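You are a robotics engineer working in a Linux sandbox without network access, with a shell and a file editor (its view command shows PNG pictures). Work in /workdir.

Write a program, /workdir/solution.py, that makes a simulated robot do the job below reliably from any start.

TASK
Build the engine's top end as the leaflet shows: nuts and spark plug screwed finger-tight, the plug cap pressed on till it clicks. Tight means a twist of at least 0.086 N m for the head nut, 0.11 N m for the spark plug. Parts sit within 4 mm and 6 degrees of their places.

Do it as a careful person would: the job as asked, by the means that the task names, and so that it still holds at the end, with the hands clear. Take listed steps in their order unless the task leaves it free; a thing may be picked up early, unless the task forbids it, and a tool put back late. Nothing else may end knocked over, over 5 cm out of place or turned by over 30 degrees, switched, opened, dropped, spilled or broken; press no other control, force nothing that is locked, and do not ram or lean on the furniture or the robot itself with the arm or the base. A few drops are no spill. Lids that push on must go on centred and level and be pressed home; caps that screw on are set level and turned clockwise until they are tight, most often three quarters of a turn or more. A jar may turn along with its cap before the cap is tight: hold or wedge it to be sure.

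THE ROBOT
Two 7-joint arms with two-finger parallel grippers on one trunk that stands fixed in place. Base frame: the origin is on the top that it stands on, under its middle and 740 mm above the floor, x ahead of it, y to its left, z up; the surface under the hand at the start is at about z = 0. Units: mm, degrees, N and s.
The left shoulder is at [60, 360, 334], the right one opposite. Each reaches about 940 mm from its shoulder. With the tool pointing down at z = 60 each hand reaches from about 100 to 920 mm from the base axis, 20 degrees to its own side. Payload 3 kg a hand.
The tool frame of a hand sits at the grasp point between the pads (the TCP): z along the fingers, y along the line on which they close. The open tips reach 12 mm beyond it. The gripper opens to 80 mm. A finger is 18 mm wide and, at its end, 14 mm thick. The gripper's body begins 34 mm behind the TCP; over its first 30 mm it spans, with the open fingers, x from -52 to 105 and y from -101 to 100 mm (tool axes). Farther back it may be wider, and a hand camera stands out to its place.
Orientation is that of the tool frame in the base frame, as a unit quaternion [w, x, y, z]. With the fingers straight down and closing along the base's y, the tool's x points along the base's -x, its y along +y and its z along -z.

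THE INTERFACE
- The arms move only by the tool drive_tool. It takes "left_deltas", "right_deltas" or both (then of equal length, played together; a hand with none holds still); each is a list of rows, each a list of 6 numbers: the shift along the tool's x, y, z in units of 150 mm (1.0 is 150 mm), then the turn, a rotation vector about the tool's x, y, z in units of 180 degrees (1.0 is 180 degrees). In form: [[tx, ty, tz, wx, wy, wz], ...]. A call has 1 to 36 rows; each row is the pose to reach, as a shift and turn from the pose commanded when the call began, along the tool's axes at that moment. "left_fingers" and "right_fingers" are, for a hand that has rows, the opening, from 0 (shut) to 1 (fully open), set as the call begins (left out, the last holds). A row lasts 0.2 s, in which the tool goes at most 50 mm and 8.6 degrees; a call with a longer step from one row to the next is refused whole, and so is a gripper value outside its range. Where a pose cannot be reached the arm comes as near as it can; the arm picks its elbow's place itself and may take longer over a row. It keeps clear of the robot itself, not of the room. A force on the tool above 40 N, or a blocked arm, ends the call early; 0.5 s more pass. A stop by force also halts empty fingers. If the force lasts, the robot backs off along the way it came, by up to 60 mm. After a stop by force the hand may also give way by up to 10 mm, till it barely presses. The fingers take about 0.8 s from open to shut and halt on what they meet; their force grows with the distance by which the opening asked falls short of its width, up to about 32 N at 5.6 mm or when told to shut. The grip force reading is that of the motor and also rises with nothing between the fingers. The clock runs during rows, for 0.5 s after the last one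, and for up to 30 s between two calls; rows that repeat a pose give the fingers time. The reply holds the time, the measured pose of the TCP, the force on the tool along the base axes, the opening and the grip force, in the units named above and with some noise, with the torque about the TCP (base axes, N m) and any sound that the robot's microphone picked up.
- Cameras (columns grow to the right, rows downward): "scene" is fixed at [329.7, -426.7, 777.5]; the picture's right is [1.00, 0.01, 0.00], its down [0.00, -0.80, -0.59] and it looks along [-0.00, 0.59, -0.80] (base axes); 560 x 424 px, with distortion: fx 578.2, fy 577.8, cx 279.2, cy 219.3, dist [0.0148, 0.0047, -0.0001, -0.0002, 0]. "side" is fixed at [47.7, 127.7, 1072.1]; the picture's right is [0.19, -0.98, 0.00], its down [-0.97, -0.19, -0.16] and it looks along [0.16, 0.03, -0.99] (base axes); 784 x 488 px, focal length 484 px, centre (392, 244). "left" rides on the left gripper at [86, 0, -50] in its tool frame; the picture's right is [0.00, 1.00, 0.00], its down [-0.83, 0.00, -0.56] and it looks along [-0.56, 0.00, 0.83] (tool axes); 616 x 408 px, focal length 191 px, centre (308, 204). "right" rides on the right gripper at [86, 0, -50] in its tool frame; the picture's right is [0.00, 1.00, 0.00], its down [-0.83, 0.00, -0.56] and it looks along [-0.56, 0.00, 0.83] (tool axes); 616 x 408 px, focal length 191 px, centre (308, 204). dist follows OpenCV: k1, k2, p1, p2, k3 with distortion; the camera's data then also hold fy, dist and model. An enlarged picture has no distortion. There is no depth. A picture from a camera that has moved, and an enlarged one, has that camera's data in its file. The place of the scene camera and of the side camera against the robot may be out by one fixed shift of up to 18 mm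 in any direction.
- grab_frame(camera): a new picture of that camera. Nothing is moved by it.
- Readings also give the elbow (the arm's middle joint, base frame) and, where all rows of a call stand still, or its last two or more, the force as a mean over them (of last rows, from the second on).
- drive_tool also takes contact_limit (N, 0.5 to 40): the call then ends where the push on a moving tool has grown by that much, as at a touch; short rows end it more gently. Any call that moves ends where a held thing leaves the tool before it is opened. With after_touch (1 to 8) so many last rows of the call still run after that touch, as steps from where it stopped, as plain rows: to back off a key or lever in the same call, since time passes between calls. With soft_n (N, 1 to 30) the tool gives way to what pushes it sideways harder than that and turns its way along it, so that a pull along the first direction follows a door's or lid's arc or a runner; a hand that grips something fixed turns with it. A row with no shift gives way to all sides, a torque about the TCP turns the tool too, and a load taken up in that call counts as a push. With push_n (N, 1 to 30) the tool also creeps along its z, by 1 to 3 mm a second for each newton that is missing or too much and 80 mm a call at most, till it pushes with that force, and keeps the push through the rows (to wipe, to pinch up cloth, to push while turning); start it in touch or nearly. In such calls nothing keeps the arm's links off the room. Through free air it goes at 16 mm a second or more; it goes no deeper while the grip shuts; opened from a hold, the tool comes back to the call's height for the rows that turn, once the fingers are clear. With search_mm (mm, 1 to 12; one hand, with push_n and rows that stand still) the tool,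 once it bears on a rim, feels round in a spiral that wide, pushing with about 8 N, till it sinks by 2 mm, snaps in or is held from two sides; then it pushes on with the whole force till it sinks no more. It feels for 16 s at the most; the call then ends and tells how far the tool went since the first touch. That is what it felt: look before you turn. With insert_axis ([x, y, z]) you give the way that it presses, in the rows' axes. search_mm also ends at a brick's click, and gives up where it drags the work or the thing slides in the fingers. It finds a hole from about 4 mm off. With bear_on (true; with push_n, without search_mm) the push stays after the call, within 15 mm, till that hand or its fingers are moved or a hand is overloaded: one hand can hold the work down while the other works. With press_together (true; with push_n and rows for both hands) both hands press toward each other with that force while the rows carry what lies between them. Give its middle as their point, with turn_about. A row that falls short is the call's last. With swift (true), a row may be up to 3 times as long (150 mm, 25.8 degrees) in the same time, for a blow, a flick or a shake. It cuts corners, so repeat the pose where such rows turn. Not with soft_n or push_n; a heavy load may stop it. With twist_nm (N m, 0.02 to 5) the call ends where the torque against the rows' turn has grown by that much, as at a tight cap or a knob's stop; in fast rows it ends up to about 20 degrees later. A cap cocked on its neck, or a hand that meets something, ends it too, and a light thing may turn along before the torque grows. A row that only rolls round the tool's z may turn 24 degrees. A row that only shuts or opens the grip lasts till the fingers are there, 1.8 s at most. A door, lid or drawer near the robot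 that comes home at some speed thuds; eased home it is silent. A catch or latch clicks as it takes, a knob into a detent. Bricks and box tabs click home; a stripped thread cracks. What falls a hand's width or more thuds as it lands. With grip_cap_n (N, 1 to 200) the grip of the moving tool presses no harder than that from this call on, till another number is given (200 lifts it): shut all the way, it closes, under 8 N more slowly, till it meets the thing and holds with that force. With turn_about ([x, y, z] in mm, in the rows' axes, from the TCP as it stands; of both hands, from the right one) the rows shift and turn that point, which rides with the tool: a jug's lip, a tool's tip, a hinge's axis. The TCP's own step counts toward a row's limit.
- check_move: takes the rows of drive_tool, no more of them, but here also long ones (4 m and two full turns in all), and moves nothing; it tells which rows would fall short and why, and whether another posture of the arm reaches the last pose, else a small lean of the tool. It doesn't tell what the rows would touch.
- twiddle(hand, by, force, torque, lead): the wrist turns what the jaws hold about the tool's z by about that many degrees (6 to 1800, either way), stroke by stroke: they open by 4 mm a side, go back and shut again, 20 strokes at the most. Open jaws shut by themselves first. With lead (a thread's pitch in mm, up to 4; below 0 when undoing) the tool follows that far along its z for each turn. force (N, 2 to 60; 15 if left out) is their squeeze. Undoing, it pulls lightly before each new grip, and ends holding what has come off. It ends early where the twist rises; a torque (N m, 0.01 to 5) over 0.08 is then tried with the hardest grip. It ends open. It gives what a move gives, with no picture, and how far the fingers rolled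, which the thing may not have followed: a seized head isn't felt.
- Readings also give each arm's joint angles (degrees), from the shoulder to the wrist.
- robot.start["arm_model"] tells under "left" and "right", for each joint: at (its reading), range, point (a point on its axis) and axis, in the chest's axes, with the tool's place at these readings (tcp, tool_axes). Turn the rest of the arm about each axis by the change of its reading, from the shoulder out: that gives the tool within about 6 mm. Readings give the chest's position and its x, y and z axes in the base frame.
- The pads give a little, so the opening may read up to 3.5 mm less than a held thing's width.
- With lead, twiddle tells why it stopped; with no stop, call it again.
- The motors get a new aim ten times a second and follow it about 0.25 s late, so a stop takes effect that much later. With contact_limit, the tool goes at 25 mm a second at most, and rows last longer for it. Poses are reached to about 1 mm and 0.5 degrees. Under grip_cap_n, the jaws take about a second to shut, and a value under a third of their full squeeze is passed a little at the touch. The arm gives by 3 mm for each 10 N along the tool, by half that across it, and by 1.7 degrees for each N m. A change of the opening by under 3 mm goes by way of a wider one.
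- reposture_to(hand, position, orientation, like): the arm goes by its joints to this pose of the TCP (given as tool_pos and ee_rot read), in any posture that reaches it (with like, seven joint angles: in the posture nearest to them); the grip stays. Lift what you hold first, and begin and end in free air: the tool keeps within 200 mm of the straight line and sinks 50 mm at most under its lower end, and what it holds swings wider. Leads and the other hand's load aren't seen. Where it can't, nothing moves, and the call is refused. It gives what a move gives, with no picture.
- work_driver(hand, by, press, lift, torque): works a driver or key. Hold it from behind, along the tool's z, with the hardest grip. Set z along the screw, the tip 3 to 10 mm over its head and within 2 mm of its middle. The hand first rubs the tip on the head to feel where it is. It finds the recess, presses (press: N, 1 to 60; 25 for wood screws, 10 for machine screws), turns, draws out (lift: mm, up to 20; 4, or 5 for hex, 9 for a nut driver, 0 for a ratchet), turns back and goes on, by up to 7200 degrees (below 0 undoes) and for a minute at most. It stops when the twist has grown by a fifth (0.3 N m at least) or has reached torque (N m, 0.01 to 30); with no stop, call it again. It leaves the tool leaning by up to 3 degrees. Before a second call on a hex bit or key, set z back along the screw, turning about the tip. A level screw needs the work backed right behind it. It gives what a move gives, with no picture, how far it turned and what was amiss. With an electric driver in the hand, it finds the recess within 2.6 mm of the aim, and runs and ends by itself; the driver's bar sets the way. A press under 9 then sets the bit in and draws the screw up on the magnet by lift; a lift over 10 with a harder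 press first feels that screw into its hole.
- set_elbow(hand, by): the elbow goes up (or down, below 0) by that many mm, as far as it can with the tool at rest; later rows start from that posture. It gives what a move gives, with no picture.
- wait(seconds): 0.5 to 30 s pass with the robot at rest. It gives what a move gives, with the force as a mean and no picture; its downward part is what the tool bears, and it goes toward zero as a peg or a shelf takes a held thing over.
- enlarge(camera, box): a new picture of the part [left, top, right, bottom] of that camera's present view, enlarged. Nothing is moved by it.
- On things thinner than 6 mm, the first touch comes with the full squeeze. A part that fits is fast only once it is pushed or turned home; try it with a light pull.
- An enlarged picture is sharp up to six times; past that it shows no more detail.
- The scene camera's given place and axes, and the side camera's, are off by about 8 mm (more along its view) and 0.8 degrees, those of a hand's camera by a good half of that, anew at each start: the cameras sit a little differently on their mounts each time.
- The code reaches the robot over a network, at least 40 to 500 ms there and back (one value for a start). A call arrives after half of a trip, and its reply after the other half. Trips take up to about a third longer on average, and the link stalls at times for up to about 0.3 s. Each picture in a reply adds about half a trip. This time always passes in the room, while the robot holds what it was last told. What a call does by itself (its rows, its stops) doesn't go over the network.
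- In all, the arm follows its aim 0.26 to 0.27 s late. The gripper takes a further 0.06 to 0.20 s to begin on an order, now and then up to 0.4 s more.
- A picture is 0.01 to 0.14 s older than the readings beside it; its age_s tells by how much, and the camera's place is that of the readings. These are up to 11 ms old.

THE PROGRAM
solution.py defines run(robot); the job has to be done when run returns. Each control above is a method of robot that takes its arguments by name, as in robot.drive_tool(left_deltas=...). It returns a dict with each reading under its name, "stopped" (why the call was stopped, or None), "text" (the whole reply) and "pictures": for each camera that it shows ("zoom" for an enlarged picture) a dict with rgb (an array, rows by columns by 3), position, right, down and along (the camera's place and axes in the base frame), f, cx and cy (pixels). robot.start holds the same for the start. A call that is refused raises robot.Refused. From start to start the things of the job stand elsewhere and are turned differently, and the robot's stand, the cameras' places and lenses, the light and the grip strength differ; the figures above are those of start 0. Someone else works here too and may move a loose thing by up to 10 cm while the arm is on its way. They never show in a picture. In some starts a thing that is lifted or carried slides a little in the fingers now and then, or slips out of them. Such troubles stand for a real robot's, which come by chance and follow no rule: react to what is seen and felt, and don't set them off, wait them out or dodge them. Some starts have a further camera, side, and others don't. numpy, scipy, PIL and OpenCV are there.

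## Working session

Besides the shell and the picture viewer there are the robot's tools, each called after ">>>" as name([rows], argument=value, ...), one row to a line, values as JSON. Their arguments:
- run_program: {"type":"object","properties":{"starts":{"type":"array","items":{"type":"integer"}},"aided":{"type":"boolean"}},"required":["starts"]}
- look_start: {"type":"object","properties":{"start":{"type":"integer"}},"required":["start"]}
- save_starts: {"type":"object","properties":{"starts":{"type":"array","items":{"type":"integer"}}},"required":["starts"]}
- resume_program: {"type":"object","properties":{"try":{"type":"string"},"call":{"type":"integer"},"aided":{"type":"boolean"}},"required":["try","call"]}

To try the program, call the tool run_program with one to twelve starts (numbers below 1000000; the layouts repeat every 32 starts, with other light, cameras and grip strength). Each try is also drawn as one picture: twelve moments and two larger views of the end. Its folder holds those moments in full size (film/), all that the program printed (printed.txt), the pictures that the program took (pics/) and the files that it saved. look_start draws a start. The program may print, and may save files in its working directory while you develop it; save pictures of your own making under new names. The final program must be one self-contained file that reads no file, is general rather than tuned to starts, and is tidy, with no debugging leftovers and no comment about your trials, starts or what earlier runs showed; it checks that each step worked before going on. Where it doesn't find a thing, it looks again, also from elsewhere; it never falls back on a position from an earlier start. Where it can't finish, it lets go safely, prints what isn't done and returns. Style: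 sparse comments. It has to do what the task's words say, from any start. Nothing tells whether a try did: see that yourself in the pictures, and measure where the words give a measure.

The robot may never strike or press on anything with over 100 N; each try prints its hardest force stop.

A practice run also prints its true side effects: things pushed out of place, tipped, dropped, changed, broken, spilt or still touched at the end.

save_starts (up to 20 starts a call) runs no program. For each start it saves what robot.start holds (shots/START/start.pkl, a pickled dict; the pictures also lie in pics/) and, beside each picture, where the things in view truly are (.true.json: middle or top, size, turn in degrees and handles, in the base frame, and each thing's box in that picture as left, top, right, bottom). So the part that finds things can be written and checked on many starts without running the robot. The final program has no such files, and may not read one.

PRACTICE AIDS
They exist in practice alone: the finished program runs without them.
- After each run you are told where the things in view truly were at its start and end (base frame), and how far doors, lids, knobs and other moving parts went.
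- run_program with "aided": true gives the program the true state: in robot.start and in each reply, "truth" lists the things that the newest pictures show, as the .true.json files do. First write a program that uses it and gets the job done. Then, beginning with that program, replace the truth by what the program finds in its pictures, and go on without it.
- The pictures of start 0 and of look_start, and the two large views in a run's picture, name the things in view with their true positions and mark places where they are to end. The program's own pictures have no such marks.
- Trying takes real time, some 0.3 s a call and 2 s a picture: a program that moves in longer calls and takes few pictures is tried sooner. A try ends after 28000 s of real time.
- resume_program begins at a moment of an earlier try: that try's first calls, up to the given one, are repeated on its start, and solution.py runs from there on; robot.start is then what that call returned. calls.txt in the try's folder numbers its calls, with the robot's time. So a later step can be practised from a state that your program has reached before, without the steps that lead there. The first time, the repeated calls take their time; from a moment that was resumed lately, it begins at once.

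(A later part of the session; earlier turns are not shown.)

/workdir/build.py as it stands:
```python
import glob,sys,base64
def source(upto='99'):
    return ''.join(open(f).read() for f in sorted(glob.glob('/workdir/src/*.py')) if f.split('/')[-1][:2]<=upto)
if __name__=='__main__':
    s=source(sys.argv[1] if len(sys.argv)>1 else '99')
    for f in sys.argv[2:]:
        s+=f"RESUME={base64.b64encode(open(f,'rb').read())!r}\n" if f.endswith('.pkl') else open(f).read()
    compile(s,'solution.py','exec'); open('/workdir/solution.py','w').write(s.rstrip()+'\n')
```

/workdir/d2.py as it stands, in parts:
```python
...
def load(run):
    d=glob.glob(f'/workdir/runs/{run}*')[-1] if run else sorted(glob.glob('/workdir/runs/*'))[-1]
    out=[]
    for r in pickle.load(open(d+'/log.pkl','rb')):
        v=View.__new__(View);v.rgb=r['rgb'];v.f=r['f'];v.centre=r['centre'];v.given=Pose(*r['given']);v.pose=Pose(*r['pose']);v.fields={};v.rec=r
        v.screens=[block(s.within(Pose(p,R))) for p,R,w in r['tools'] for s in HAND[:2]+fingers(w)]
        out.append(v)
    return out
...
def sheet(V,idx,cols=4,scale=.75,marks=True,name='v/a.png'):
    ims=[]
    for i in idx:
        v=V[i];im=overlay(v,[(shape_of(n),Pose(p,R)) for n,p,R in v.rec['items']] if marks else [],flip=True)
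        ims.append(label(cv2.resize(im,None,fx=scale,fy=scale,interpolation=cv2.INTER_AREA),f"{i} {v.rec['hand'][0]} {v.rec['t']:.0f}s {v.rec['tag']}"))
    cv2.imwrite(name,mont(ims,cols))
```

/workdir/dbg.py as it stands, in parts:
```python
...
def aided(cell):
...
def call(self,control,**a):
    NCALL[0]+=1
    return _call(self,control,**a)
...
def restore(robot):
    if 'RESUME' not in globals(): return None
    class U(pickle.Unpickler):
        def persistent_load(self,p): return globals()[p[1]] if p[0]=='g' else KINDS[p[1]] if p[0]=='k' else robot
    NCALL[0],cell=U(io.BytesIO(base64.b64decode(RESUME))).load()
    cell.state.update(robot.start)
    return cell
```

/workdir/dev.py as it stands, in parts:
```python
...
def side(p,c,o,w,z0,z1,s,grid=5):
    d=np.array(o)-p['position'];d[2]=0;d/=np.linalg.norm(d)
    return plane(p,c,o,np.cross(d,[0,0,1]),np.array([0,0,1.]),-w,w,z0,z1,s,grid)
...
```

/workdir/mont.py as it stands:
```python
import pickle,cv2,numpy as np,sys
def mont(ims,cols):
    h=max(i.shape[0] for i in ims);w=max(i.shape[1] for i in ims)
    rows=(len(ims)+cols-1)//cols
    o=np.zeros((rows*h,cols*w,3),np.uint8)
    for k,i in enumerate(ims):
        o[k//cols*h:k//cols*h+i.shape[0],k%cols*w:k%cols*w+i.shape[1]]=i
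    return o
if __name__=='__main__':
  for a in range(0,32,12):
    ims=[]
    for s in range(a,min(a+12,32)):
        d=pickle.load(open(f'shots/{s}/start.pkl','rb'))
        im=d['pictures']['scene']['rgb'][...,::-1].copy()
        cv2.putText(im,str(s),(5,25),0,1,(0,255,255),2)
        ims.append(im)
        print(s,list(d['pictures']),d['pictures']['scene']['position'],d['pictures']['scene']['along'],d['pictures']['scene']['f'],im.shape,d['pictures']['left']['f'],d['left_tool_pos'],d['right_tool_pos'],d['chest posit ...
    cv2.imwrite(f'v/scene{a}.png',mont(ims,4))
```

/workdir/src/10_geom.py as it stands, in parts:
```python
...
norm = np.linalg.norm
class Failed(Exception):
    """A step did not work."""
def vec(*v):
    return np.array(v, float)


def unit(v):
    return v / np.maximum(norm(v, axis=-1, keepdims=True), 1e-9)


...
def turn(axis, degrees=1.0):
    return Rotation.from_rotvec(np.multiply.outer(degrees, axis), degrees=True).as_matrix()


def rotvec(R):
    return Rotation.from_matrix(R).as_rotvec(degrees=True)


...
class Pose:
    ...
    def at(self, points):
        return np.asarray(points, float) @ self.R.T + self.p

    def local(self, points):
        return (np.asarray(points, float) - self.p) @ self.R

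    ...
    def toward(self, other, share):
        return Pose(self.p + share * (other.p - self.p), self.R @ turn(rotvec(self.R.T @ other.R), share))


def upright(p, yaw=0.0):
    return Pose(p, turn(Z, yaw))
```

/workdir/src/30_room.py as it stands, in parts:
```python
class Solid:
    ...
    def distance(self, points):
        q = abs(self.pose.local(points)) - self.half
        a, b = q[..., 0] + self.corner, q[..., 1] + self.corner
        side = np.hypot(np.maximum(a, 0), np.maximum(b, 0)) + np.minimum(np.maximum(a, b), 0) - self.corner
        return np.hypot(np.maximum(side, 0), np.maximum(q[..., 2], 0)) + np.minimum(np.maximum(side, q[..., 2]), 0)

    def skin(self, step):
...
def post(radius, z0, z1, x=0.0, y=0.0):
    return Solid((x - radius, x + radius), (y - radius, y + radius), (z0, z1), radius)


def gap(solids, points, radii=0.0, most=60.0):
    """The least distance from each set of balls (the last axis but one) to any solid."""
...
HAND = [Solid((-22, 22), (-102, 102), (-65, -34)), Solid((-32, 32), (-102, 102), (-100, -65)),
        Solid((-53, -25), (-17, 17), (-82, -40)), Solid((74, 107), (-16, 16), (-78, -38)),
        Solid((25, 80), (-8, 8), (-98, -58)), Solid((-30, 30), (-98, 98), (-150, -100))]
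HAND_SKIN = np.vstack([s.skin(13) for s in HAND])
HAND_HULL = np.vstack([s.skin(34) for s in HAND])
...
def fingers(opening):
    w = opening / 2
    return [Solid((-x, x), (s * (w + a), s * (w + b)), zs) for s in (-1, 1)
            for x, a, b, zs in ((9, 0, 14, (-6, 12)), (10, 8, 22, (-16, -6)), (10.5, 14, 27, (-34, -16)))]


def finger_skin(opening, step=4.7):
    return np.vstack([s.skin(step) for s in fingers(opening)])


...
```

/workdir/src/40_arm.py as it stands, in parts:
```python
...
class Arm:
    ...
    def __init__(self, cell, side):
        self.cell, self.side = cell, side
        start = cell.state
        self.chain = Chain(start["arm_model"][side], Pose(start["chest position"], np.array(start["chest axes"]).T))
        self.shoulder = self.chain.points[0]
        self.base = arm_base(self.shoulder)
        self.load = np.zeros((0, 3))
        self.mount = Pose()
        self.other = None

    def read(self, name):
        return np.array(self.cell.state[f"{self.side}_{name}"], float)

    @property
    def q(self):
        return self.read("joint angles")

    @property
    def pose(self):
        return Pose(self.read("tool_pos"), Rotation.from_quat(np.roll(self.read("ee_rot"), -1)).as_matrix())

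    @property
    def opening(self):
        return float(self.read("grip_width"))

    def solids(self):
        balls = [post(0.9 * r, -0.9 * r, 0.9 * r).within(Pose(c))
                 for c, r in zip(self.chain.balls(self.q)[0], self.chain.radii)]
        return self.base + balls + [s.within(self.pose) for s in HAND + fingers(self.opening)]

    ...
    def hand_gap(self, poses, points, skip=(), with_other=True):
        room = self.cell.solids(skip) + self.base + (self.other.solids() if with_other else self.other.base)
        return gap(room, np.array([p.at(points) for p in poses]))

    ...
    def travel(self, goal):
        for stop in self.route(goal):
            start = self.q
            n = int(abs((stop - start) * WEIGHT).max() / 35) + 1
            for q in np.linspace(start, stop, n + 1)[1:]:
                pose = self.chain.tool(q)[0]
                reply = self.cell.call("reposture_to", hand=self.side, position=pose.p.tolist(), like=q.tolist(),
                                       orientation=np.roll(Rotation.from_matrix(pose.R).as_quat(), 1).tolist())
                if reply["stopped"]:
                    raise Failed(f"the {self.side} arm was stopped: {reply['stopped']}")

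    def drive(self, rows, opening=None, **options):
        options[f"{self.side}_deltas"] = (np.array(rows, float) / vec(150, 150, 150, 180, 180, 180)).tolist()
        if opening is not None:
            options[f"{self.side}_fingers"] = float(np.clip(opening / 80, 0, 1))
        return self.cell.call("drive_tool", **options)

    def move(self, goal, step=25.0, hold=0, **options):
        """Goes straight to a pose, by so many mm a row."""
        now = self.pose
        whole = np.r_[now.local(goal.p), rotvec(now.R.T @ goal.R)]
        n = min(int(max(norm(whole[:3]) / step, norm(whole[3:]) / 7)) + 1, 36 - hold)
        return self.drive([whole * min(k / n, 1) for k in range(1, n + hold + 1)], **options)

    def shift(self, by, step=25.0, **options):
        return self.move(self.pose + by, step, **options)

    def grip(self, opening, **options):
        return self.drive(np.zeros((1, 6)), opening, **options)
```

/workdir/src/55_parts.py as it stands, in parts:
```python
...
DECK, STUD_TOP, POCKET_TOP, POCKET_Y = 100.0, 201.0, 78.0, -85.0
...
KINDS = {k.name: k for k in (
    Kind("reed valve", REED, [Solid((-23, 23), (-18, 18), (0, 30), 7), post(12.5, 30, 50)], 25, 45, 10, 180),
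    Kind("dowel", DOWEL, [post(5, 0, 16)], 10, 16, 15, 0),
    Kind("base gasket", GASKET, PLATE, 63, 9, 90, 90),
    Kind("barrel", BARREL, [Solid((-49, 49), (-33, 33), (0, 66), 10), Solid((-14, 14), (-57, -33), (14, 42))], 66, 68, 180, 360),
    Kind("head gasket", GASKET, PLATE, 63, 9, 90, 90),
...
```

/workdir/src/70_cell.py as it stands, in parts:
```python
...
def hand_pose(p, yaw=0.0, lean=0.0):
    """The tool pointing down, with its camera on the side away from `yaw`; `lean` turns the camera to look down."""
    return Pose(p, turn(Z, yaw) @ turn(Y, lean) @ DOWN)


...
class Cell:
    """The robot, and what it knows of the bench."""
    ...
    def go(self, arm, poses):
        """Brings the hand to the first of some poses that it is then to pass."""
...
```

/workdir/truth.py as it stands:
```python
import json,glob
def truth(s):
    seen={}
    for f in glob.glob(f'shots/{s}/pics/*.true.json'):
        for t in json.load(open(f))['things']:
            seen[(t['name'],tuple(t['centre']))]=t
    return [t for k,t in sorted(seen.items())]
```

>>> run_program(starts=[12], aided=true)

```text
start 12: the program crashed; ended at 188 s after 123 calls; force stops 0; side effects: none; picture: runs/010_start12/film.png
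truly, at the start (base frame, mm): hollow dowel middle [252.0, -76.0, 8.0], turned -24.0 degrees; hollow dowel middle [439.0, -205.0, 8.0], turned 25.0 degrees; base gasket middle [245.0, 400.0, 19.0], turned -90.0 degrees; head gasket middle [245.0, 300.0, 19.0], turned -90.0 degrees; cylinder barrel middle [407.0, 289.0, 33.0], turned -179.0 degrees; cylinder head middle [419.0, 479.0, 12.0], turned 141.0 degrees; reed valve middle [199.0, -29.0, 25.0], turned -58.0 degrees; head nut middle [369.0, 26.0, 9.0], turned -115.0 degrees; head nut middle [328.0, -73.0, 9.0], turned -157.0 degrees; head nut middle [413.0, 64.0, 9.0], turned -148.0 degrees; head nut middle [189.0, -94.0, 9.0], turned 36.0 degrees; spark plug middle [203.0, 87.0, 36.0], turned -166.0 degrees; plug cap middle [443.0, 105.0, 25.0], turned 136.0 degrees; top end leaflet middle [601.0, 126.0, 133.0], turned -98.0 degrees
truly, at the end (base frame, mm): hollow dowel middle [297.0, 178.0, 101.0], turned -161.0 degrees; hollow dowel middle [370.0, -246.0, 8.0], turned 36.0 degrees; base gasket middle [245.0, 400.0, 19.0], turned -90.0 degrees; head gasket middle [245.0, 300.0, 19.0], turned -90.0 degrees; cylinder barrel middle [407.0, 289.0, 33.0], turned -179.0 degrees; cylinder head middle [419.0, 479.0, 12.0], turned 141.0 degrees; reed valve middle [320.0, 63.0, 93.0], turned 90.0 degrees; head nut middle [369.0, 26.0, 9.0], turned -115.0 degrees; head nut middle [328.0, -73.0, 9.0], turned -157.0 degrees; head nut middle [413.0, 64.0, 9.0], turned -148.0 degrees; head nut middle [189.0, -94.0, 9.0], turned 36.0 degrees; spark plug middle [203.0, 87.0, 36.0], turned -166.0 degrees; plug cap middle [443.0, 105.0, 25.0], turned 136.0 degrees; top end leaflet middle [601.0, 126.0, 133.0], turned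 -98.0 degrees; new spring middle [385.0, -630.0, 59.0], turned -90.0 degrees; blue shroud middle [330.0, -715.0, 39.0], turned -90.0 degrees
 F [0.  1.4 0.1] T [ 0.01 -0.01  0.01] w 0.1 27.6 | None []
[170]  lifted p [ 118.21 -363.08   68.71] F [-0.2 -0.1 -0.9] T [-0.03 -0.01 -0.01] w 0.1 27.5 | None []
[170] [0.12 0.26 0.08]
[178]   reg [-0.05  0.17 -0.04] 0.5161102587109268
[178]   reg [-1.04  2.64 -0.73] 0.47651238245659927
[178]   inhand [-0.09  0.58 -0.11 -0.18 -0.04  0.  ] [np.float64(0.11)]
[178]   inhand [-0.09  0.58 -0.11 -0.18 -0.04  0.  ] [np.float64(0.11), np.float64(0.0)]
[180]   err [-0.46 -0.54  0.13] [-0.04 -0.42  0.39]
[181]   err [ 0.04  0.36 -0.17] [ 0.19  0.16 -0.18]
[182]   err [0.04 0.26 0.03] [ 0.19  0.04 -0.18]
[183]  to 196: foot [-23.4  -24.4  196.22] p [-23.5  -24.92 214.81] F [-0.3  0.4  1. ] T [ 0.01  0.   -0.02] w 0.1 27.4 | None []
[184]  to 186: foot [-23.34 -24.19 194.72] p [-23.4  -24.82 213.31] F [-0.2  0.3  1.6] T [ 0.01 -0.02 -0.01] w 0.1 27.8 | stopped in row 2 (left hand): the force on the tool changed by as much as was asked; the commanded pose now lies on the row's line, as far along as the tool got ["stopped in row 2 (left hand): the force on the tool changed by as much as was asked; the commanded pose now lies on the row's line, as far along as the tool got"]
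[186]  open p [-23.3  -24.82 213.21] F [-0.2 -0.1 -0.5] T [0.01 0.03 0.02] w 18.1 0.1 | None []
[187]  up p [-23.6  -24.92 272.21] F [-0.2  0.5 -0.3] T [0.02 0.   0.  ] w 18.1 0.1 | None []
[('hollow dowel', [297.0, 178.0, 101.0], -161.0, 0), ('reed valve', [320.0, 63.0, 93.0], 90.0, 34)]
checkpoint 123 3
Traceback (most recent call last):
  File "solution.py", line 915, in run
    try: probe(robot)
         ~~~~~^^^^^^^
  File "solution.py", line 1014, in probe
    steps[cell.step]();cell.step+=1;checkpoint(cell,str(cell.step))
    ~~~~~~~~~~~~~~~~^^
  File "solution.py", line 1012, in <lambda>
    steps=[reed,lambda:dowel(*STUDS[0]),lambda:dowel(*STUDS[2]),lambda:gasket('base gasket',100),barrel,lambda:gasket('head gasket',168),head]
                                                                       ~~~~~~^^^^^^^^^^^^^^^^^^^
  File "solution.py", line 1001, in gasket
    t=get(name);held=pick(t,[0,90,180,270])
                     ~~~~^^^^^^^^^^^^^^^^^^
  File "solution.py", line 941, in pick
    _,yaw,G,H=best
    ^^^^^^^^^
TypeError: cannot unpack non-iterable NoneType object
```

```bash
cd /workdir && cut -c1-260 runs/010_start12/printed.txt | head -70; ls runs/010_start12; python3 - <<'E'
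from d2 import *
V=load('010');print(len(V));sheet(V,range(10,len(V)),4,.7)
E
```

```text
[26] right [0.6  0.64 0.58 0.55 0.57] [2.53 0.01 8.31] [-0.33 -0.24 -0.01] [319.57 154.88   0.03] 0.12900056069450164 15.856464385986328
[59] left [0.55 0.62 0.53 0.59 0.62] [-4.12  1.37  8.71] [-0.06  0.11 -0.3 ] [320.57 155.04  -0.21] 0.06586671458016766 18.12892770767212
checkpoint 41 cal
[83] reed valve seen [-0.13  0.75 -0.22  0.    0.   -0.26] yaw 0
[87]  at [-0.27 -0.95  0.82]
[88]  grip p [-122.18 -184.1    45.81] F [-0.6 -0.9 -0.7] T [0.01 0.   0.  ] w 24.2 36.6 | None []
[90]  lifted p [-122.88 -183.3    95.01] F [ 0.2  0.1 -0.6] T [ 0.01  0.01 -0.02] w 24.2 37.0 | None []
[90] [-0.13 -0.36 -0.61]
[103]   reg [0.03 0.56 0.38] 0.47104409817785126
[103]   reg [-1.03  0.88 -0.72] 0.5870397231561845
[103]   inhand [ 0.71 -1.27 -0.   -0.32 -0.67  0.14] [np.float64(0.59)]
[103]   inhand [ 0.9  -1.2  -0.23 -0.96  0.39  0.17] [np.float64(0.53), np.float64(0.47)]
[105]   err [-1.2   0.19 -0.46] [ 0.03 -0.12  0.47]
[106]   err [0.1  0.69 0.54] [ 0.03  0.05 -0.02]
[106]   err [ 0.6  -0.61  0.44] [ 0.03  0.05 -0.02]
[108]   err [ 0.1   0.89 -0.96] [ 0.03  0.05 -0.02]
[109]  to 70: foot [  0.56 -85.29  77.54] p [  0.13 -83.74 123.11] F [ 0.1  0.1 -0.7] T [-0.02 -0.03  0.  ] w 24.2 37.0 | stopped in row 3 (left hand): the force on the tool changed by as much as was asked; the commanded pose now lies on the row's line, as far
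[111]  open p [  0.23 -83.74 123.41] F [0.5 1.  0.1] T [-0.01  0.    0.  ] w 33.6 0.2 | None []
[112]  up p [ -0.66 -82.64 183.21] F [-0.3 -0.4 -0.3] T [ 0.    0.01 -0.02] w 33.6 0.2 | None []
[('reed valve', [320.0, 63.0, 93.0], 90.0, 34)]
checkpoint 71 1
[128] dowel seen [ 0.75  0.36 -0.03  0.   -0.   -0.04] yaw 30
[132]  at [-2.75 -0.96  1.73]
[134]  grip p [ -71.24 -231.46   17.91] F [-0.2 -1.1  1.2] T [ 0.01 -0.01 -0.01] w 9.2 37.2 | None []
[136]  lifted p [ -71.03 -230.86   68.91] F [0.1 0.2 0.2] T [0.01 0.01 0.03] w 9.2 37.4 | None []
[136] [-0.22 -0.17  0.11]
[144]   reg [-0.07  0.11 -0.05] 0.422904354805437
[144]   reg [-1.01  2.67 -0.7 ] 0.5060611069906864
[144]   inhand [-0.39  0.12  0.36  0.33 -0.17  0.  ] [np.float64(0.51)]
[144]   inhand [-0.39  0.12  0.36  0.33 -0.17  0.  ] [np.float64(0.51), np.float64(0.0)]
[146]   err [ 0.17  0.94 -1.18] [-0.1   0.28  0.05]
[147]   err [-0.03 -0.26  0.92] [-0.1   0.28  0.05]
[149]  to 196: foot [-22.37  22.72 199.06] p [-26.14  21.99 217.11] F [-0.9  1.3 -1.4] T [0.03 0.01 0.01] w 9.2 37.0 | stopped in row 2 (left hand): the force on the tool changed by as much as was asked; the commanded pose now lies on the row's line, as far al
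[151]  open p [-26.14  21.79 217.41] F [-0.2  0.   0.1] T [-0.01  0.    0.  ] w 18.5 0.1 | None []
[152]  up p [-25.64  22.49 278.71] F [-0.1  0.4 -0.6] T [-0.03 -0.03  0.  ] w 18.5 0.0 | None []
[('hollow dowel', [297.0, 178.0, 101.0], -161.0, 0), ('reed valve', [320.0, 63.0, 93.0], 90.0, 34)]
checkpoint 97 2
[163] dowel seen [-0.18 -2.9   0.01  0.   -0.   -0.  ] yaw 300
[167]  at [ 0.08 -0.1   2.69]
[168]  grip p [ 117.81 -363.18   18.91] F [0.  1.4 0.1] T [ 0.01 -0.01  0.01] w 0.1 27.6 | None []
[170]  lifted p [ 118.21 -363.08   68.71] F [-0.2 -0.1 -0.9] T [-0.03 -0.01 -0.01] w 0.1 27.5 | None []
[170] [0.12 0.26 0.08]
[178]   reg [-0.05  0.17 -0.04] 0.5161102587109268
[178]   reg [-1.04  2.64 -0.73] 0.47651238245659927
[178]   inhand [-0.09  0.58 -0.11 -0.18 -0.04  0.  ] [np.float64(0.11)]
[178]   inhand [-0.09  0.58 -0.11 -0.18 -0.04  0.  ] [np.float64(0.11), np.float64(0.0)]
[180]   err [-0.46 -0.54  0.13] [-0.04 -0.42  0.39]
[181]   err [ 0.04  0.36 -0.17] [ 0.19  0.16 -0.18]
[182]   err [0.04 0.26 0.03] [ 0.19  0.04 -0.18]
[183]  to 196: foot [-23.4  -24.4  196.22] p [-23.5  -24.92 214.81] F [-0.3  0.4  1. ] T [ 0.01  0.   -0.02] w 0.1 27.4 | None []
[184]  to 186: foot [-23.34 -24.19 194.72] p [-23.4  -24.82 213.31] F [-0.2  0.3  1.6] T [ 0.01 -0.02 -0.01] w 0.1 27.8 | stopped in row 2 (left hand): the force on the tool changed by as much as was asked; the commanded pose now lies on the row's line, as far
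[186]  open p [-23.3  -24.82 213.21] F [-0.2 -0.1 -0.5] T [0.01 0.03 0.02] w 18.1 0.1 | None []
[187]  up p [-23.6  -24.92 272.21] F [-0.2  0.5 -0.3] T [0.02 0.   0.  ] w 18.1 0.1 | None []
[('hollow dowel', [297.0, 178.0, 101.0], -161.0, 0), ('reed valve', [320.0, 63.0, 93.0], 90.0, 34)]
checkpoint 123 3
Traceback (most recent call last):
  File "solution.py", line 915, in run
    try: probe(robot)
         ~~~~~^^^^^^^
  File "solution.py", line 1014, in probe
    steps[cell.step]();cell.step+=1;checkpoint(cell,str(cell.step))
    ~~~~~~~~~~~~~~~~^^
  File "solution.py", line 1012, in <lambda>
    steps=[reed,lambda:dowel(*STUDS[0]),lambda:dowel(*STUDS[2]),lambda:gasket('base gasket',100),barrel,lambda:gasket('head gasket',168),head]
                                                                       ~~~~~~^^^^^^^^^^^^^^^^^^^
  File "solution.py", line 1001, in gasket
calls.txt
ck_123_3.pkl
ck_41_cal.pkl
ck_71_1.pkl
ck_97_2.pkl
film
film.png
log.pkl
pics
printed.txt
solution.py
25
```

View /workdir/v/a.png

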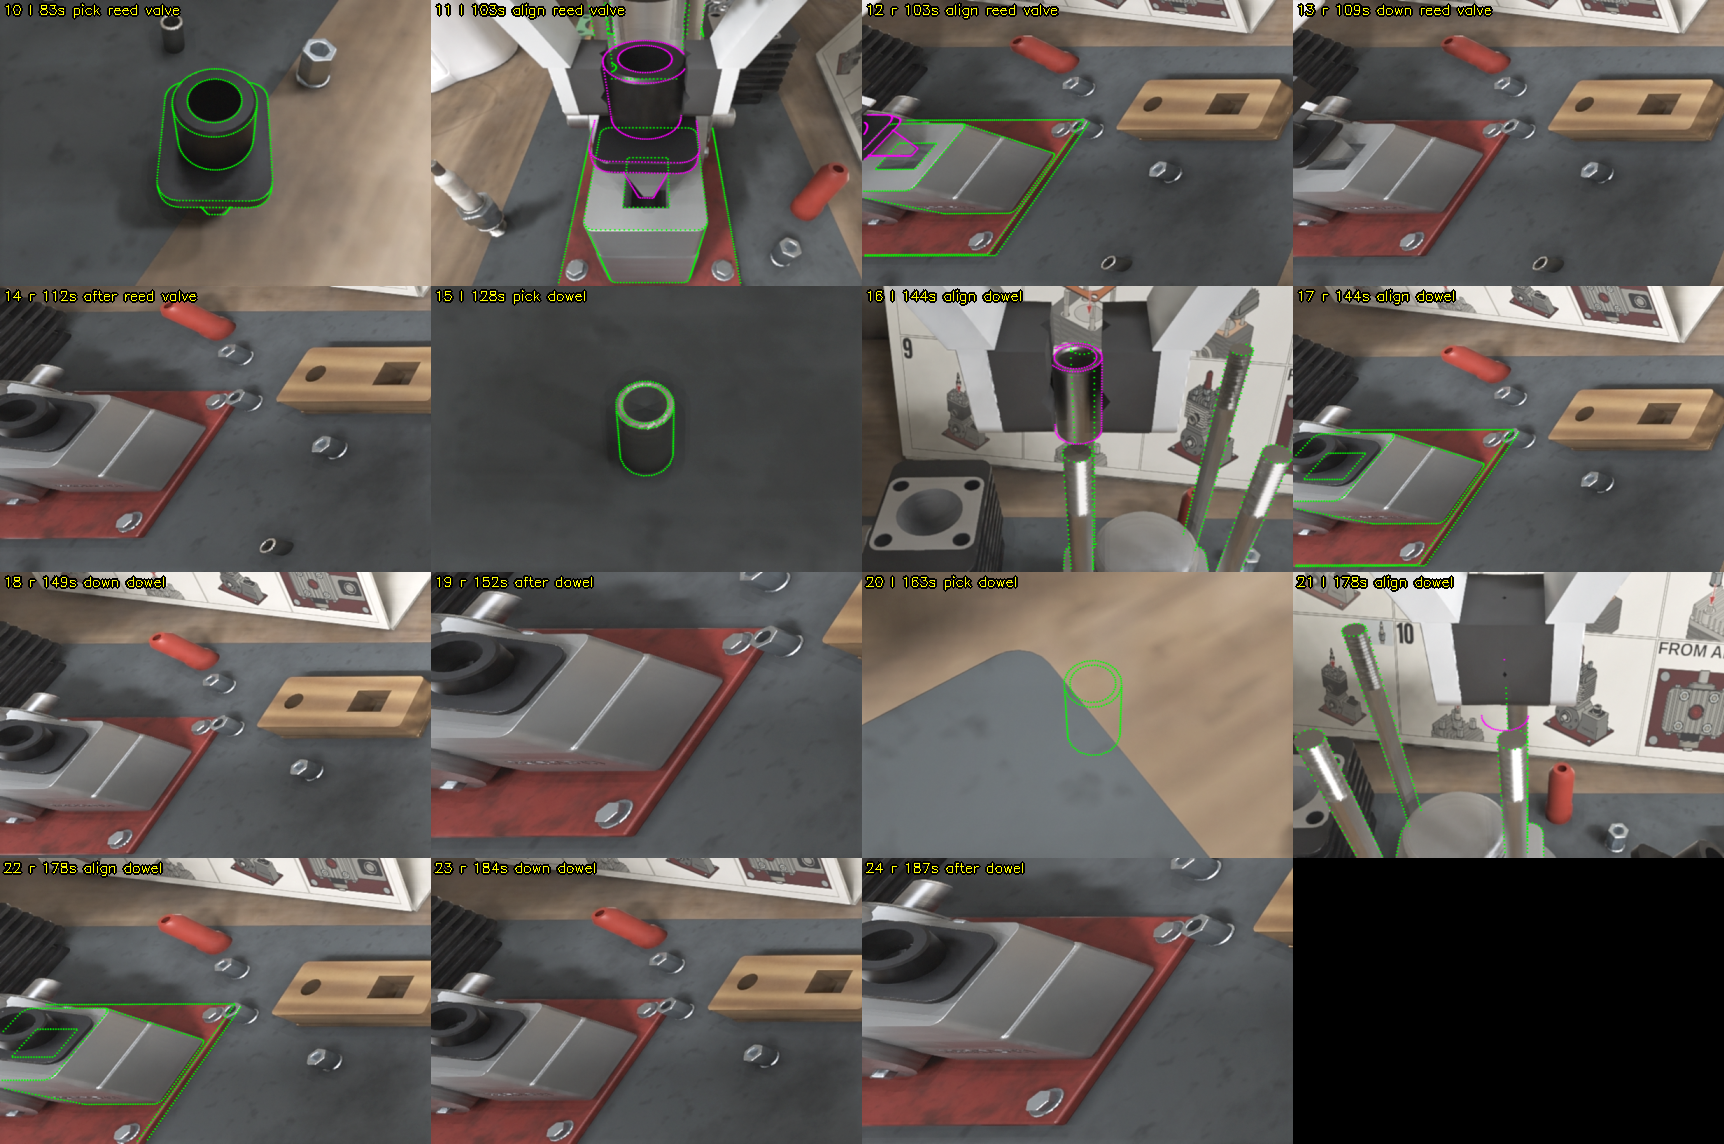

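```bash
cd /workdir && cat > p2.py <<'E'
def run(robot):
    cell=restore(robot);L,R=cell.arms
    P=hand_pose((300,180,300),0)
    cell.go(L,[P]);cell.call('wait',seconds=2)
    q=L.q
    cell.call("reposture_to", hand='left', position=(P.p+Z*20).tolist(), like=q.tolist(),orientation=np.roll(Rotation.from_matrix(P.R).as_quat(), 1).tolist())
    cmd=P+Z*20
    def show(tag):
        out=[L.pose.p-cmd.p];a=rotvec(L.pose.R@cmd.R.T)
        for s in (.5,.5,1):
            cell.call('wait',seconds=s);out.append(L.pose.p-cmd.p)
        print(tag,*out,a,rotvec(L.pose.R@cmd.R.T))
    show('rep')
    for d,step in [((0,0,-70),35),((30,0,0),25),((0,30,0),25),((0,0,40),6),((1,0,0),5),((-1,0,0),5),((0,1,0),5),((0,-1,0),5),((0,0,-1),5),((.4,0,0),5),((.4,0,0),5),((0,.4,0),5),((0,.4,0),5),((0,0,-10),2),((0,0,-10),2),((0,0,-10),2),((0,0,10),2),((3,3,0),5),((-3,-3,0),5),((0,0,0),5),((-60,-60,0),25),((0,0,-20),4)]:
        d=vec(*d);n=int(norm(d)/step)+1
        L.drive([np.r_[d@cmd.R,0,0,0]*k/n for k in range(1,n+1)]);cmd=cmd+d
        show(str(d))
E
python3 build.py 89 dbg.py runs/010_start12/ck_41_cal.pkl p2.py
```

```text
(no output)
```

>>> resume_program(try="010_start12", call=41, aided=true)

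```text
start 12: the program ran to its end; ended at 205 s after 95 calls; force stops 0; side effects: none; picture: runs/011_start12/film.png
truly, at the start (base frame, mm): hollow dowel middle [252.0, -76.0, 8.0], turned -24.0 degrees; hollow dowel middle [439.0, -205.0, 8.0], turned 25.0 degrees; base gasket middle [245.0, 400.0, 19.0], turned -90.0 degrees; head gasket middle [245.0, 300.0, 19.0], turned -90.0 degrees; cylinder barrel middle [407.0, 289.0, 33.0], turned -179.0 degrees; cylinder head middle [419.0, 479.0, 12.0], turned 141.0 degrees; reed valve middle [199.0, -29.0, 25.0], turned -58.0 degrees; head nut middle [369.0, 26.0, 9.0], turned -115.0 degrees; head nut middle [328.0, -73.0, 9.0], turned -157.0 degrees; head nut middle [413.0, 64.0, 9.0], turned -148.0 degrees; head nut middle [189.0, -94.0, 9.0], turned 36.0 degrees; spark plug middle [203.0, 87.0, 36.0], turned -166.0 degrees; plug cap middle [443.0, 105.0, 25.0], turned 136.0 degrees; top end leaflet middle [601.0, 126.0, 133.0], turned -98.0 degrees
truly, at the end (base frame, mm): hollow dowel middle [252.0, -76.0, 8.0], turned -24.0 degrees; hollow dowel middle [439.0, -205.0, 8.0], turned 25.0 degrees; base gasket middle [245.0, 400.0, 19.0], turned -90.0 degrees; head gasket middle [245.0, 300.0, 19.0], turned -90.0 degrees; cylinder barrel middle [407.0, 289.0, 33.0], turned -179.0 degrees; cylinder head middle [419.0, 479.0, 12.0], turned 141.0 degrees; reed valve middle [199.0, -29.0, 25.0], turned -58.0 degrees; head nut middle [369.0, 26.0, 9.0], turned -115.0 degrees; head nut middle [328.0, -73.0, 9.0], turned -157.0 degrees; head nut middle [413.0, 64.0, 9.0], turned -148.0 degrees; head nut middle [189.0, -94.0, 9.0], turned 36.0 degrees; spark plug middle [203.0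, 87.0, 36.0], turned -166.0 degrees; plug cap middle [443.0, 105.0, 25.0], turned 136.0 degrees; top end leaflet middle [601.0, 126.0, 133.0], turned -98.0 degrees; scrap tray middle [325.0, -355.0, 15.0], turned -90.0 degrees
  0.] [-0.5 -0.2  0.9] [-0.7 -0.2  0.9] [-0.7 -0.2  0.9] [-0.7 -0.2  0.9] [ 0.    0.11 -0.23] [ 0.    0.   -0.23]
[ 0. 30.  0.] [ 0.1 -0.8  0.7] [ 0.1 -1.   0.6] [ 0.1 -1.   0.6] [ 0.1 -1.   0.6] [-0.11  0.   -0.23] [ 0.    0.   -0.23]
[ 0.  0. 40.] [-0.4 -1.2  1. ] [-0.5 -1.1  0.7] [-0.5 -1.1  0.7] [-0.5 -1.1  0.7] [ 0.   -0.11 -0.23] [ 0.    0.   -0.23]
[1. 0. 0.] [ 0.1 -0.5 -0.1] [ 0.  -0.6 -0.1] [ 0.  -0.6 -0.1] [ 0.  -0.6 -0.1] [ 0.    0.   -0.23] [ 0.    0.   -0.23]
[-1.  0.  0.] [ 0.1  0.  -0.6] [ 0.2  0.  -0.5] [ 0.2  0.  -0.5] [ 0.2  0.  -0.5] [ 0.    0.   -0.23] [ 0.    0.   -0.23]
[0. 1. 0.] [-0.4 -0.1  0.6] [-0.3 -0.5  0.3] [-0.3 -0.5  0.3] [-0.3 -0.5  0.3] [ 0.    0.   -0.23] [ 0.    0.   -0.23]
[ 0. -1.  0.] [-0.3  0.5  0.3] [-0.3  0.5  0.3] [-0.3  0.5  0.3] [-0.3  0.5  0.3] [ 0.    0.   -0.23] [ 0.    0.   -0.23]
[ 0.  0. -1.] [-0.4  0.7  0. ] [-0.3  0.7  0.1] [-0.3  0.7  0.1] [-0.3  0.7  0. ] [ 0.    0.   -0.23] [ 0.    0.   -0.23]
[0.4 0.  0. ] [-0.7  0.7  0.1] [-0.7  0.7  0.1] [-0.7  0.7  0. ] [-0.7  0.7  0.1] [ 0.    0.   -0.23] [ 0.    0.   -0.23]
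[0.4 0.  0. ] [0.1 1.1 0.1] [0. 1. 0.] [0. 1. 0.] [0. 1. 0.] [ 0.    0.   -0.23] [ 0.    0.   -0.23]
[0.  0.4 0. ] [0.  0.6 0. ] [0.  0.6 0. ] [0.  0.6 0. ] [0.  0.6 0. ] [ 0.    0.   -0.23] [ 0.    0.   -0.23]
[0.  0.4 0. ] [0.  0.2 0. ] [0.  0.2 0. ] [0.  0.2 0. ] [0.  0.2 0. ] [ 0.    0.   -0.23] [ 0.    0.   -0.23]
[  0.   0. -10.] [-0.2  0.1 -0.3] [-0.2  0.2 -0.2] [-0.2  0.2 -0.2] [-0.2  0.2 -0.2] [ 0.    0.   -0.23] [ 0.    0.   -0.23]
[  0.   0. -10.] [ 0.  -0.4  0.6] [ 0.1 -0.4  0.8] [ 0.1 -0.4  0.8] [ 0.1 -0.4  0.8] [ 0.    0.   -0.23] [ 0.    0.   -0.23]
[  0.   0. -10.] [-0.2 -0.4 -0.1] [-0.1 -0.3  0.1] [-0.1 -0.3  0. ] [-0.1 -0.3  0.1] [ 0.    0.   -0.23] [ 0.    0.   -0.23]
[ 0.  0. 10.] [-0.5 -0.8  0.8] [-0.6 -0.8  0.6] [-0.6 -0.8  0.6] [-0.6 -0.8  0.6] [ 0.    0.   -0.23] [ 0.    0.   -0.23]
[3. 3. 0.] [-0.6 -1.1  0.6] [-0.7 -1.2  0.6] [-0.7 -1.2  0.6] [-0.7 -1.2  0.6] [ 0.    0.   -0.23] [ 0.    0.   -0.23]
[-3. -3.  0.] [-1.  -0.2  0.3] [-0.8 -0.1  0.4] [-0.8 -0.1  0.4] [-0.8 -0.1  0.4] [ 0.    0.   -0.23] [ 0.    0.   -0.23]
[0. 0. 0.] [-0.8 -0.1  0.4] [-0.8 -0.1  0.4] [-0.8 -0.1  0.4] [-0.8 -0.1  0.4] [ 0.    0.   -0.23] [ 0.    0.   -0.23]
[-60. -60.   0.] [-1.1 -0.7  0. ] [-0.7 -0.5  0. ] [-0.7 -0.5  0. ] [-0.7 -0.5  0. ] [ 0.11 -0.11 -0.23] [ 0.    0.   -0.23]
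[  0.   0. -20.] [0.1 0.5 0.3] [0.1 0.6 0.4] [0.1 0.6 0.4] [0.1 0.6 0.4] [ 0.    0.   -0.23] [ 0.    0.   -0.23]
```

```bash
cd /workdir && python3 - <<'E'
s=open('src/40_arm.py').read()
s=s.replace('''        self.other = None

''','''        self.other = None
        self.aim = self.pose

''')
s=s.replace('''                if reply["stopped"]:
                    raise Failed(f"the {self.side} arm was stopped: {reply['stopped']}")
''','''                self.aim = self.pose if reply["stopped"] else pose
                if reply["stopped"]:
                    raise Failed(f"the {self.side} arm was stopped: {reply['stopped']}")
''')
a=s.index('    def drive(')
s=s[:a]+'''    def drive(self, rows, opening=None, **options):
        """Plays rows (mm, degrees) and keeps track of the pose that the robot then aims at."""
        rows = np.array(rows, float)
        options[f"{self.side}_deltas"] = (rows / vec(150, 150, 150, 180, 180, 180)).tolist()
        if opening is not None:
            options[f"{self.side}_fingers"] = float(np.clip(opening / 80, 0, 1))
        reply = self.cell.call("drive_tool", **options)
        start, self.aim = self.aim, self.aim @ Pose(rows[-1, :3], turn(rows[-1, 3:]))
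        if reply["stopped"] and not rows[-1, 3:].any():
            way = unit(self.aim.p - start.p)
            self.aim = start + way * (way @ (self.pose.p - start.p))
        self.check_aim(0.0 if "push_n" in options or "soft_n" in options else 2.5)
        return reply

    def check_aim(self, slack):
        now = self.pose
        unloaded = now.p - self.force * vec(0.15, 0.15, 0.3) * (norm(self.force) > 2.5)
        if norm(unloaded - self.aim.p) > slack:
            self.aim = Pose(unloaded, self.aim.R)
        if norm(rotvec(now.R.T @ self.aim.R)) > 0.8:
            self.aim = Pose(self.aim.p, now.R)

    def move(self, goal, step=25.0, hold=0, **options):
        """Goes straight to a pose, by so many mm a row."""
        whole = np.r_[self.aim.local(goal.p), rotvec(self.aim.R.T @ goal.R).round(3)]
        n = min(int(max(norm(whole[:3]) / step, norm(whole[3:]) / 7)) + 1, 36 - hold)
        return self.drive([whole * min(k / n, 1) for k in range(1, n + hold + 1)], **options)

    def shift(self, by, step=25.0, **options):
        return self.move(self.aim + by, step, **options)

    def settle(self, goal, within=0.35):
        """Goes to a pose and trims away what the joints' friction leaves of the level distance."""
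        self.move(goal, 10)
        for _ in range(5):
            miss = (goal.p - self.pose.p) * vec(1, 1, 0)
            if norm(miss) < within:
                break
            self.shift(0.7 * miss)

    def grip(self, opening, **options):
        return self.drive(np.zeros((1, 6)), opening, **options)


'''
s=s.replace('''    def solids(self):
        balls = [post(0.9''','''    @property
    def force(self):
        return self.read("wrist_force")

    def solids(self):
        balls = [post(0.9''')
open('src/40_arm.py','w').write(s)
s=open('src/30_room.py').read()
s=s.replace("HAND_SKIN = np.vstack([s.skin(13) for s in HAND])","HAND_SKIN = np.vstack([s.skin(step) for s, step in zip(HAND, (8, 13, 7, 7, 9, 16))])")
open('src/30_room.py','w').write(s)
E
cat > src/80_grip.py <<'E'
HOVER = 70.0


class Grip:
    """A way to hold a thing: the tool's pose in the thing's frame, and the width between the fingers."""

    def __init__(self, pose, width, lean, opening):
        self.pose, self.width, self.lean, self.opening = pose, width, lean, opening


class Planner:
    """Chooses the arm and the grip with which a thing is taken and put elsewhere."""

    def __init__(self, cell):
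        self.cell = cell

    def grips(self, thing):
        """The grips that leave the hand room, each with a penalty, best first."""
        kind, found = thing.kind, []
        room = self.cell.solids((thing, "bench"))
        for yaw, lean in itertools.product(np.arange(0, 360, kind.flats), range(-180, 180, 15)):
            tool = thing.pose @ hand_pose((0, 0, kind.height), yaw, lean)
            slant = np.degrees(np.arccos(np.clip(-tool.R[2, 2], -1, 1)))
            if slant > 52 or abs(tool.R[2, 1]) > 0.2 + 0.3 * (lean == 0):
                continue
            for opening in (min(80, kind.width + 14), kind.width + 6):
                tips = finger_skin(opening)
                tool += Z * max(0, 1.5 - tool.at(tips)[:, 2].min())
                if gap(HAND, tool.local(thing.pose.at(kind.skin))) < 1:
                    continue
                way = [tool @ Pose((0, 0, -d)) for d in (0, 20, 45, HOVER)]
                clear = min(gap(room, np.array([p.at(tips) for p in way])).min() + 4,
                            gap(room, np.array([p.at(HAND_SKIN) for p in way])).min())
                if clear > 5 and tool.at(HAND_SKIN)[:, 2].min() > 6:
                    penalty = 2.5 * abs(lean) + slant + 4 * max(0, 20 - clear) + 30 * (opening < kind.width + 10)
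                    found.append((penalty, Grip(thing.pose.inv @ tool, kind.width, lean, opening)))
                    break
        return sorted(found, key=lambda f: f[0])

    def placing(self, arm, thing, grip, goals, memo):
        """The best of some goals, each a thing's poses from first to last, for a grip: (cost, goal) or None."""
        best = None
        shell = np.vstack([HAND_SKIN, finger_skin(min(80, grip.width + 8))])
        for penalty, goal in goals:
            if best and penalty + 60 > best[0]:
                break
            tools = [p @ grip.pose for p in goal]
            key = (arm.side, *(tools[-1].p / 3).round(), *(tools[-1].R * 8).round().ravel())
            if key not in memo:
                way = [tools[0].toward(tools[-1], k) for k in (0, 0.5, 0.8, 1)]
                clear = arm.hand_gap(way, shell, (thing,), False).min()
                plan = clear > 0.5 and self.cell.plan(arm, tools, grip.pose.local(thing.kind.skin))
                memo[key] = plan and plan[0] + 4 * max(0, 10 - clear)
            if memo[key] and (best is None or memo[key] + penalty < best[0]):
                best = memo[key] + penalty, goal
        return best

    def choose(self, thing, goals, most_lean=180):
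        """The best (arm, grip, goal) for taking a thing to one of some goals, or None."""
        options, memo = [], {}
        grips = [g for g in self.grips(thing) if abs(g[1].lean) <= most_lean]
        for penalty, grip in grips:
            if options and penalty > min(o[1] for o in options) + 40:
                break
            tool = thing.pose @ grip.pose
            way = [tool @ Pose((0, 0, -HOVER)), tool]
            for arm in self.cell.arms:
                if arm.hand_gap(way, HAND_SKIN, (thing, "bench"), False).min() < 5:
                    continue
                taking = self.cell.plan(arm, way)
                placing = taking and self.placing(arm, thing, grip, goals, memo)
                if placing:
                    options.append((penalty + taking[0] + placing[0], penalty, arm, grip, placing[1]))
        return min(options, key=lambda o: o[0])[2:] if options else None


E
cat > t.py <<'E'
from d2 import *
exec(open('dbg.py').read())
from truth import truth
class Rb:
    def __init__(s,n):
        s.start=pickle.load(open(f'shots/{n}/start.pkl','rb'));s.start['truth']=truth(n)
def goals(E,name):
    def g(x,y,z0,z1,yaws): return [(0,[E@upright((x,y,z),a) for z in (z0,z1)]) for a in yaws]
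    return {'reed valve':g(0,POCKET_Y,90,53,(90,270)),'dowel':g(-23,23,210,186,range(0,360,30)),'base gasket':g(0,0,210,165,range(0,360,90)),
     'head gasket':g(0,0,210,175,range(0,360,90)),'barrel':g(0,0,210,102,[-90]),'head':g(0,0,210,170,(90,270)),'nut':g(23,23,210,196,range(0,360,30)),
     'spark plug':g(0,0,210,182,range(0,360,30)),'plug cap':g(0,0,260,215,range(0,360,30))}[name]
if __name__=='__main__':
  for n in map(int,sys.argv[1:]):
    cell=Cell(Rb(n));aided(cell);P=Planner(cell);out=[]
    for name in KINDS:
        for t in [t for t in cell.things if t.kind.name==name]:
            t0=time.time()
            c=P.choose(t,goals(cell.engine,name),0 if name in('nut','spark plug') else 45)
            if c: out.append(f"{name[:6]}:{c[0].side[0]}{c[1].lean or ''}")
            else: out.append(f"**{name}@{t.pose.p[:2]}({len(P.grips(t))})**")
            out[-1]+=f"[{time.time()-t0:.0f}]"
            cell.things.remove(t)
    print(n,*out,flush=True)
E
timeout 550 python3 t.py 12 0 5
```

```text
12 reed v:r[5] dowel:r[4] dowel:r[3] base g:r15[1] barrel:r[0] head g:r[1] head:l30[0] nut:l[2] nut:r[1] **nut@[369.  26.](0)**[1] **nut@[413.  64.](0)**[1] spark :r[3] plug c:l15[3]
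0 reed v:r[6] dowel:r[2] dowel:l[3] base g:r15[1] **barrel@[243.3 504.8](0)**[0] head g:r[0] head:r[0] nut:r[1] nut:l[1] nut:r[1] **nut@[427. 130.](0)**[2] spark :l[2] plug c:r15[4]
5 reed v:r[6] dowel:r[4] dowel:r[5] base g:r15[1] barrel:r[0] head g:r[1] **head@[279. 511.](0)**[0] nut:r[2] **nut@[208. 128.](2)**[1] **nut@[465. 106.](0)**[1] nut:r[1] spark :r[3] plug c:r[3]
```

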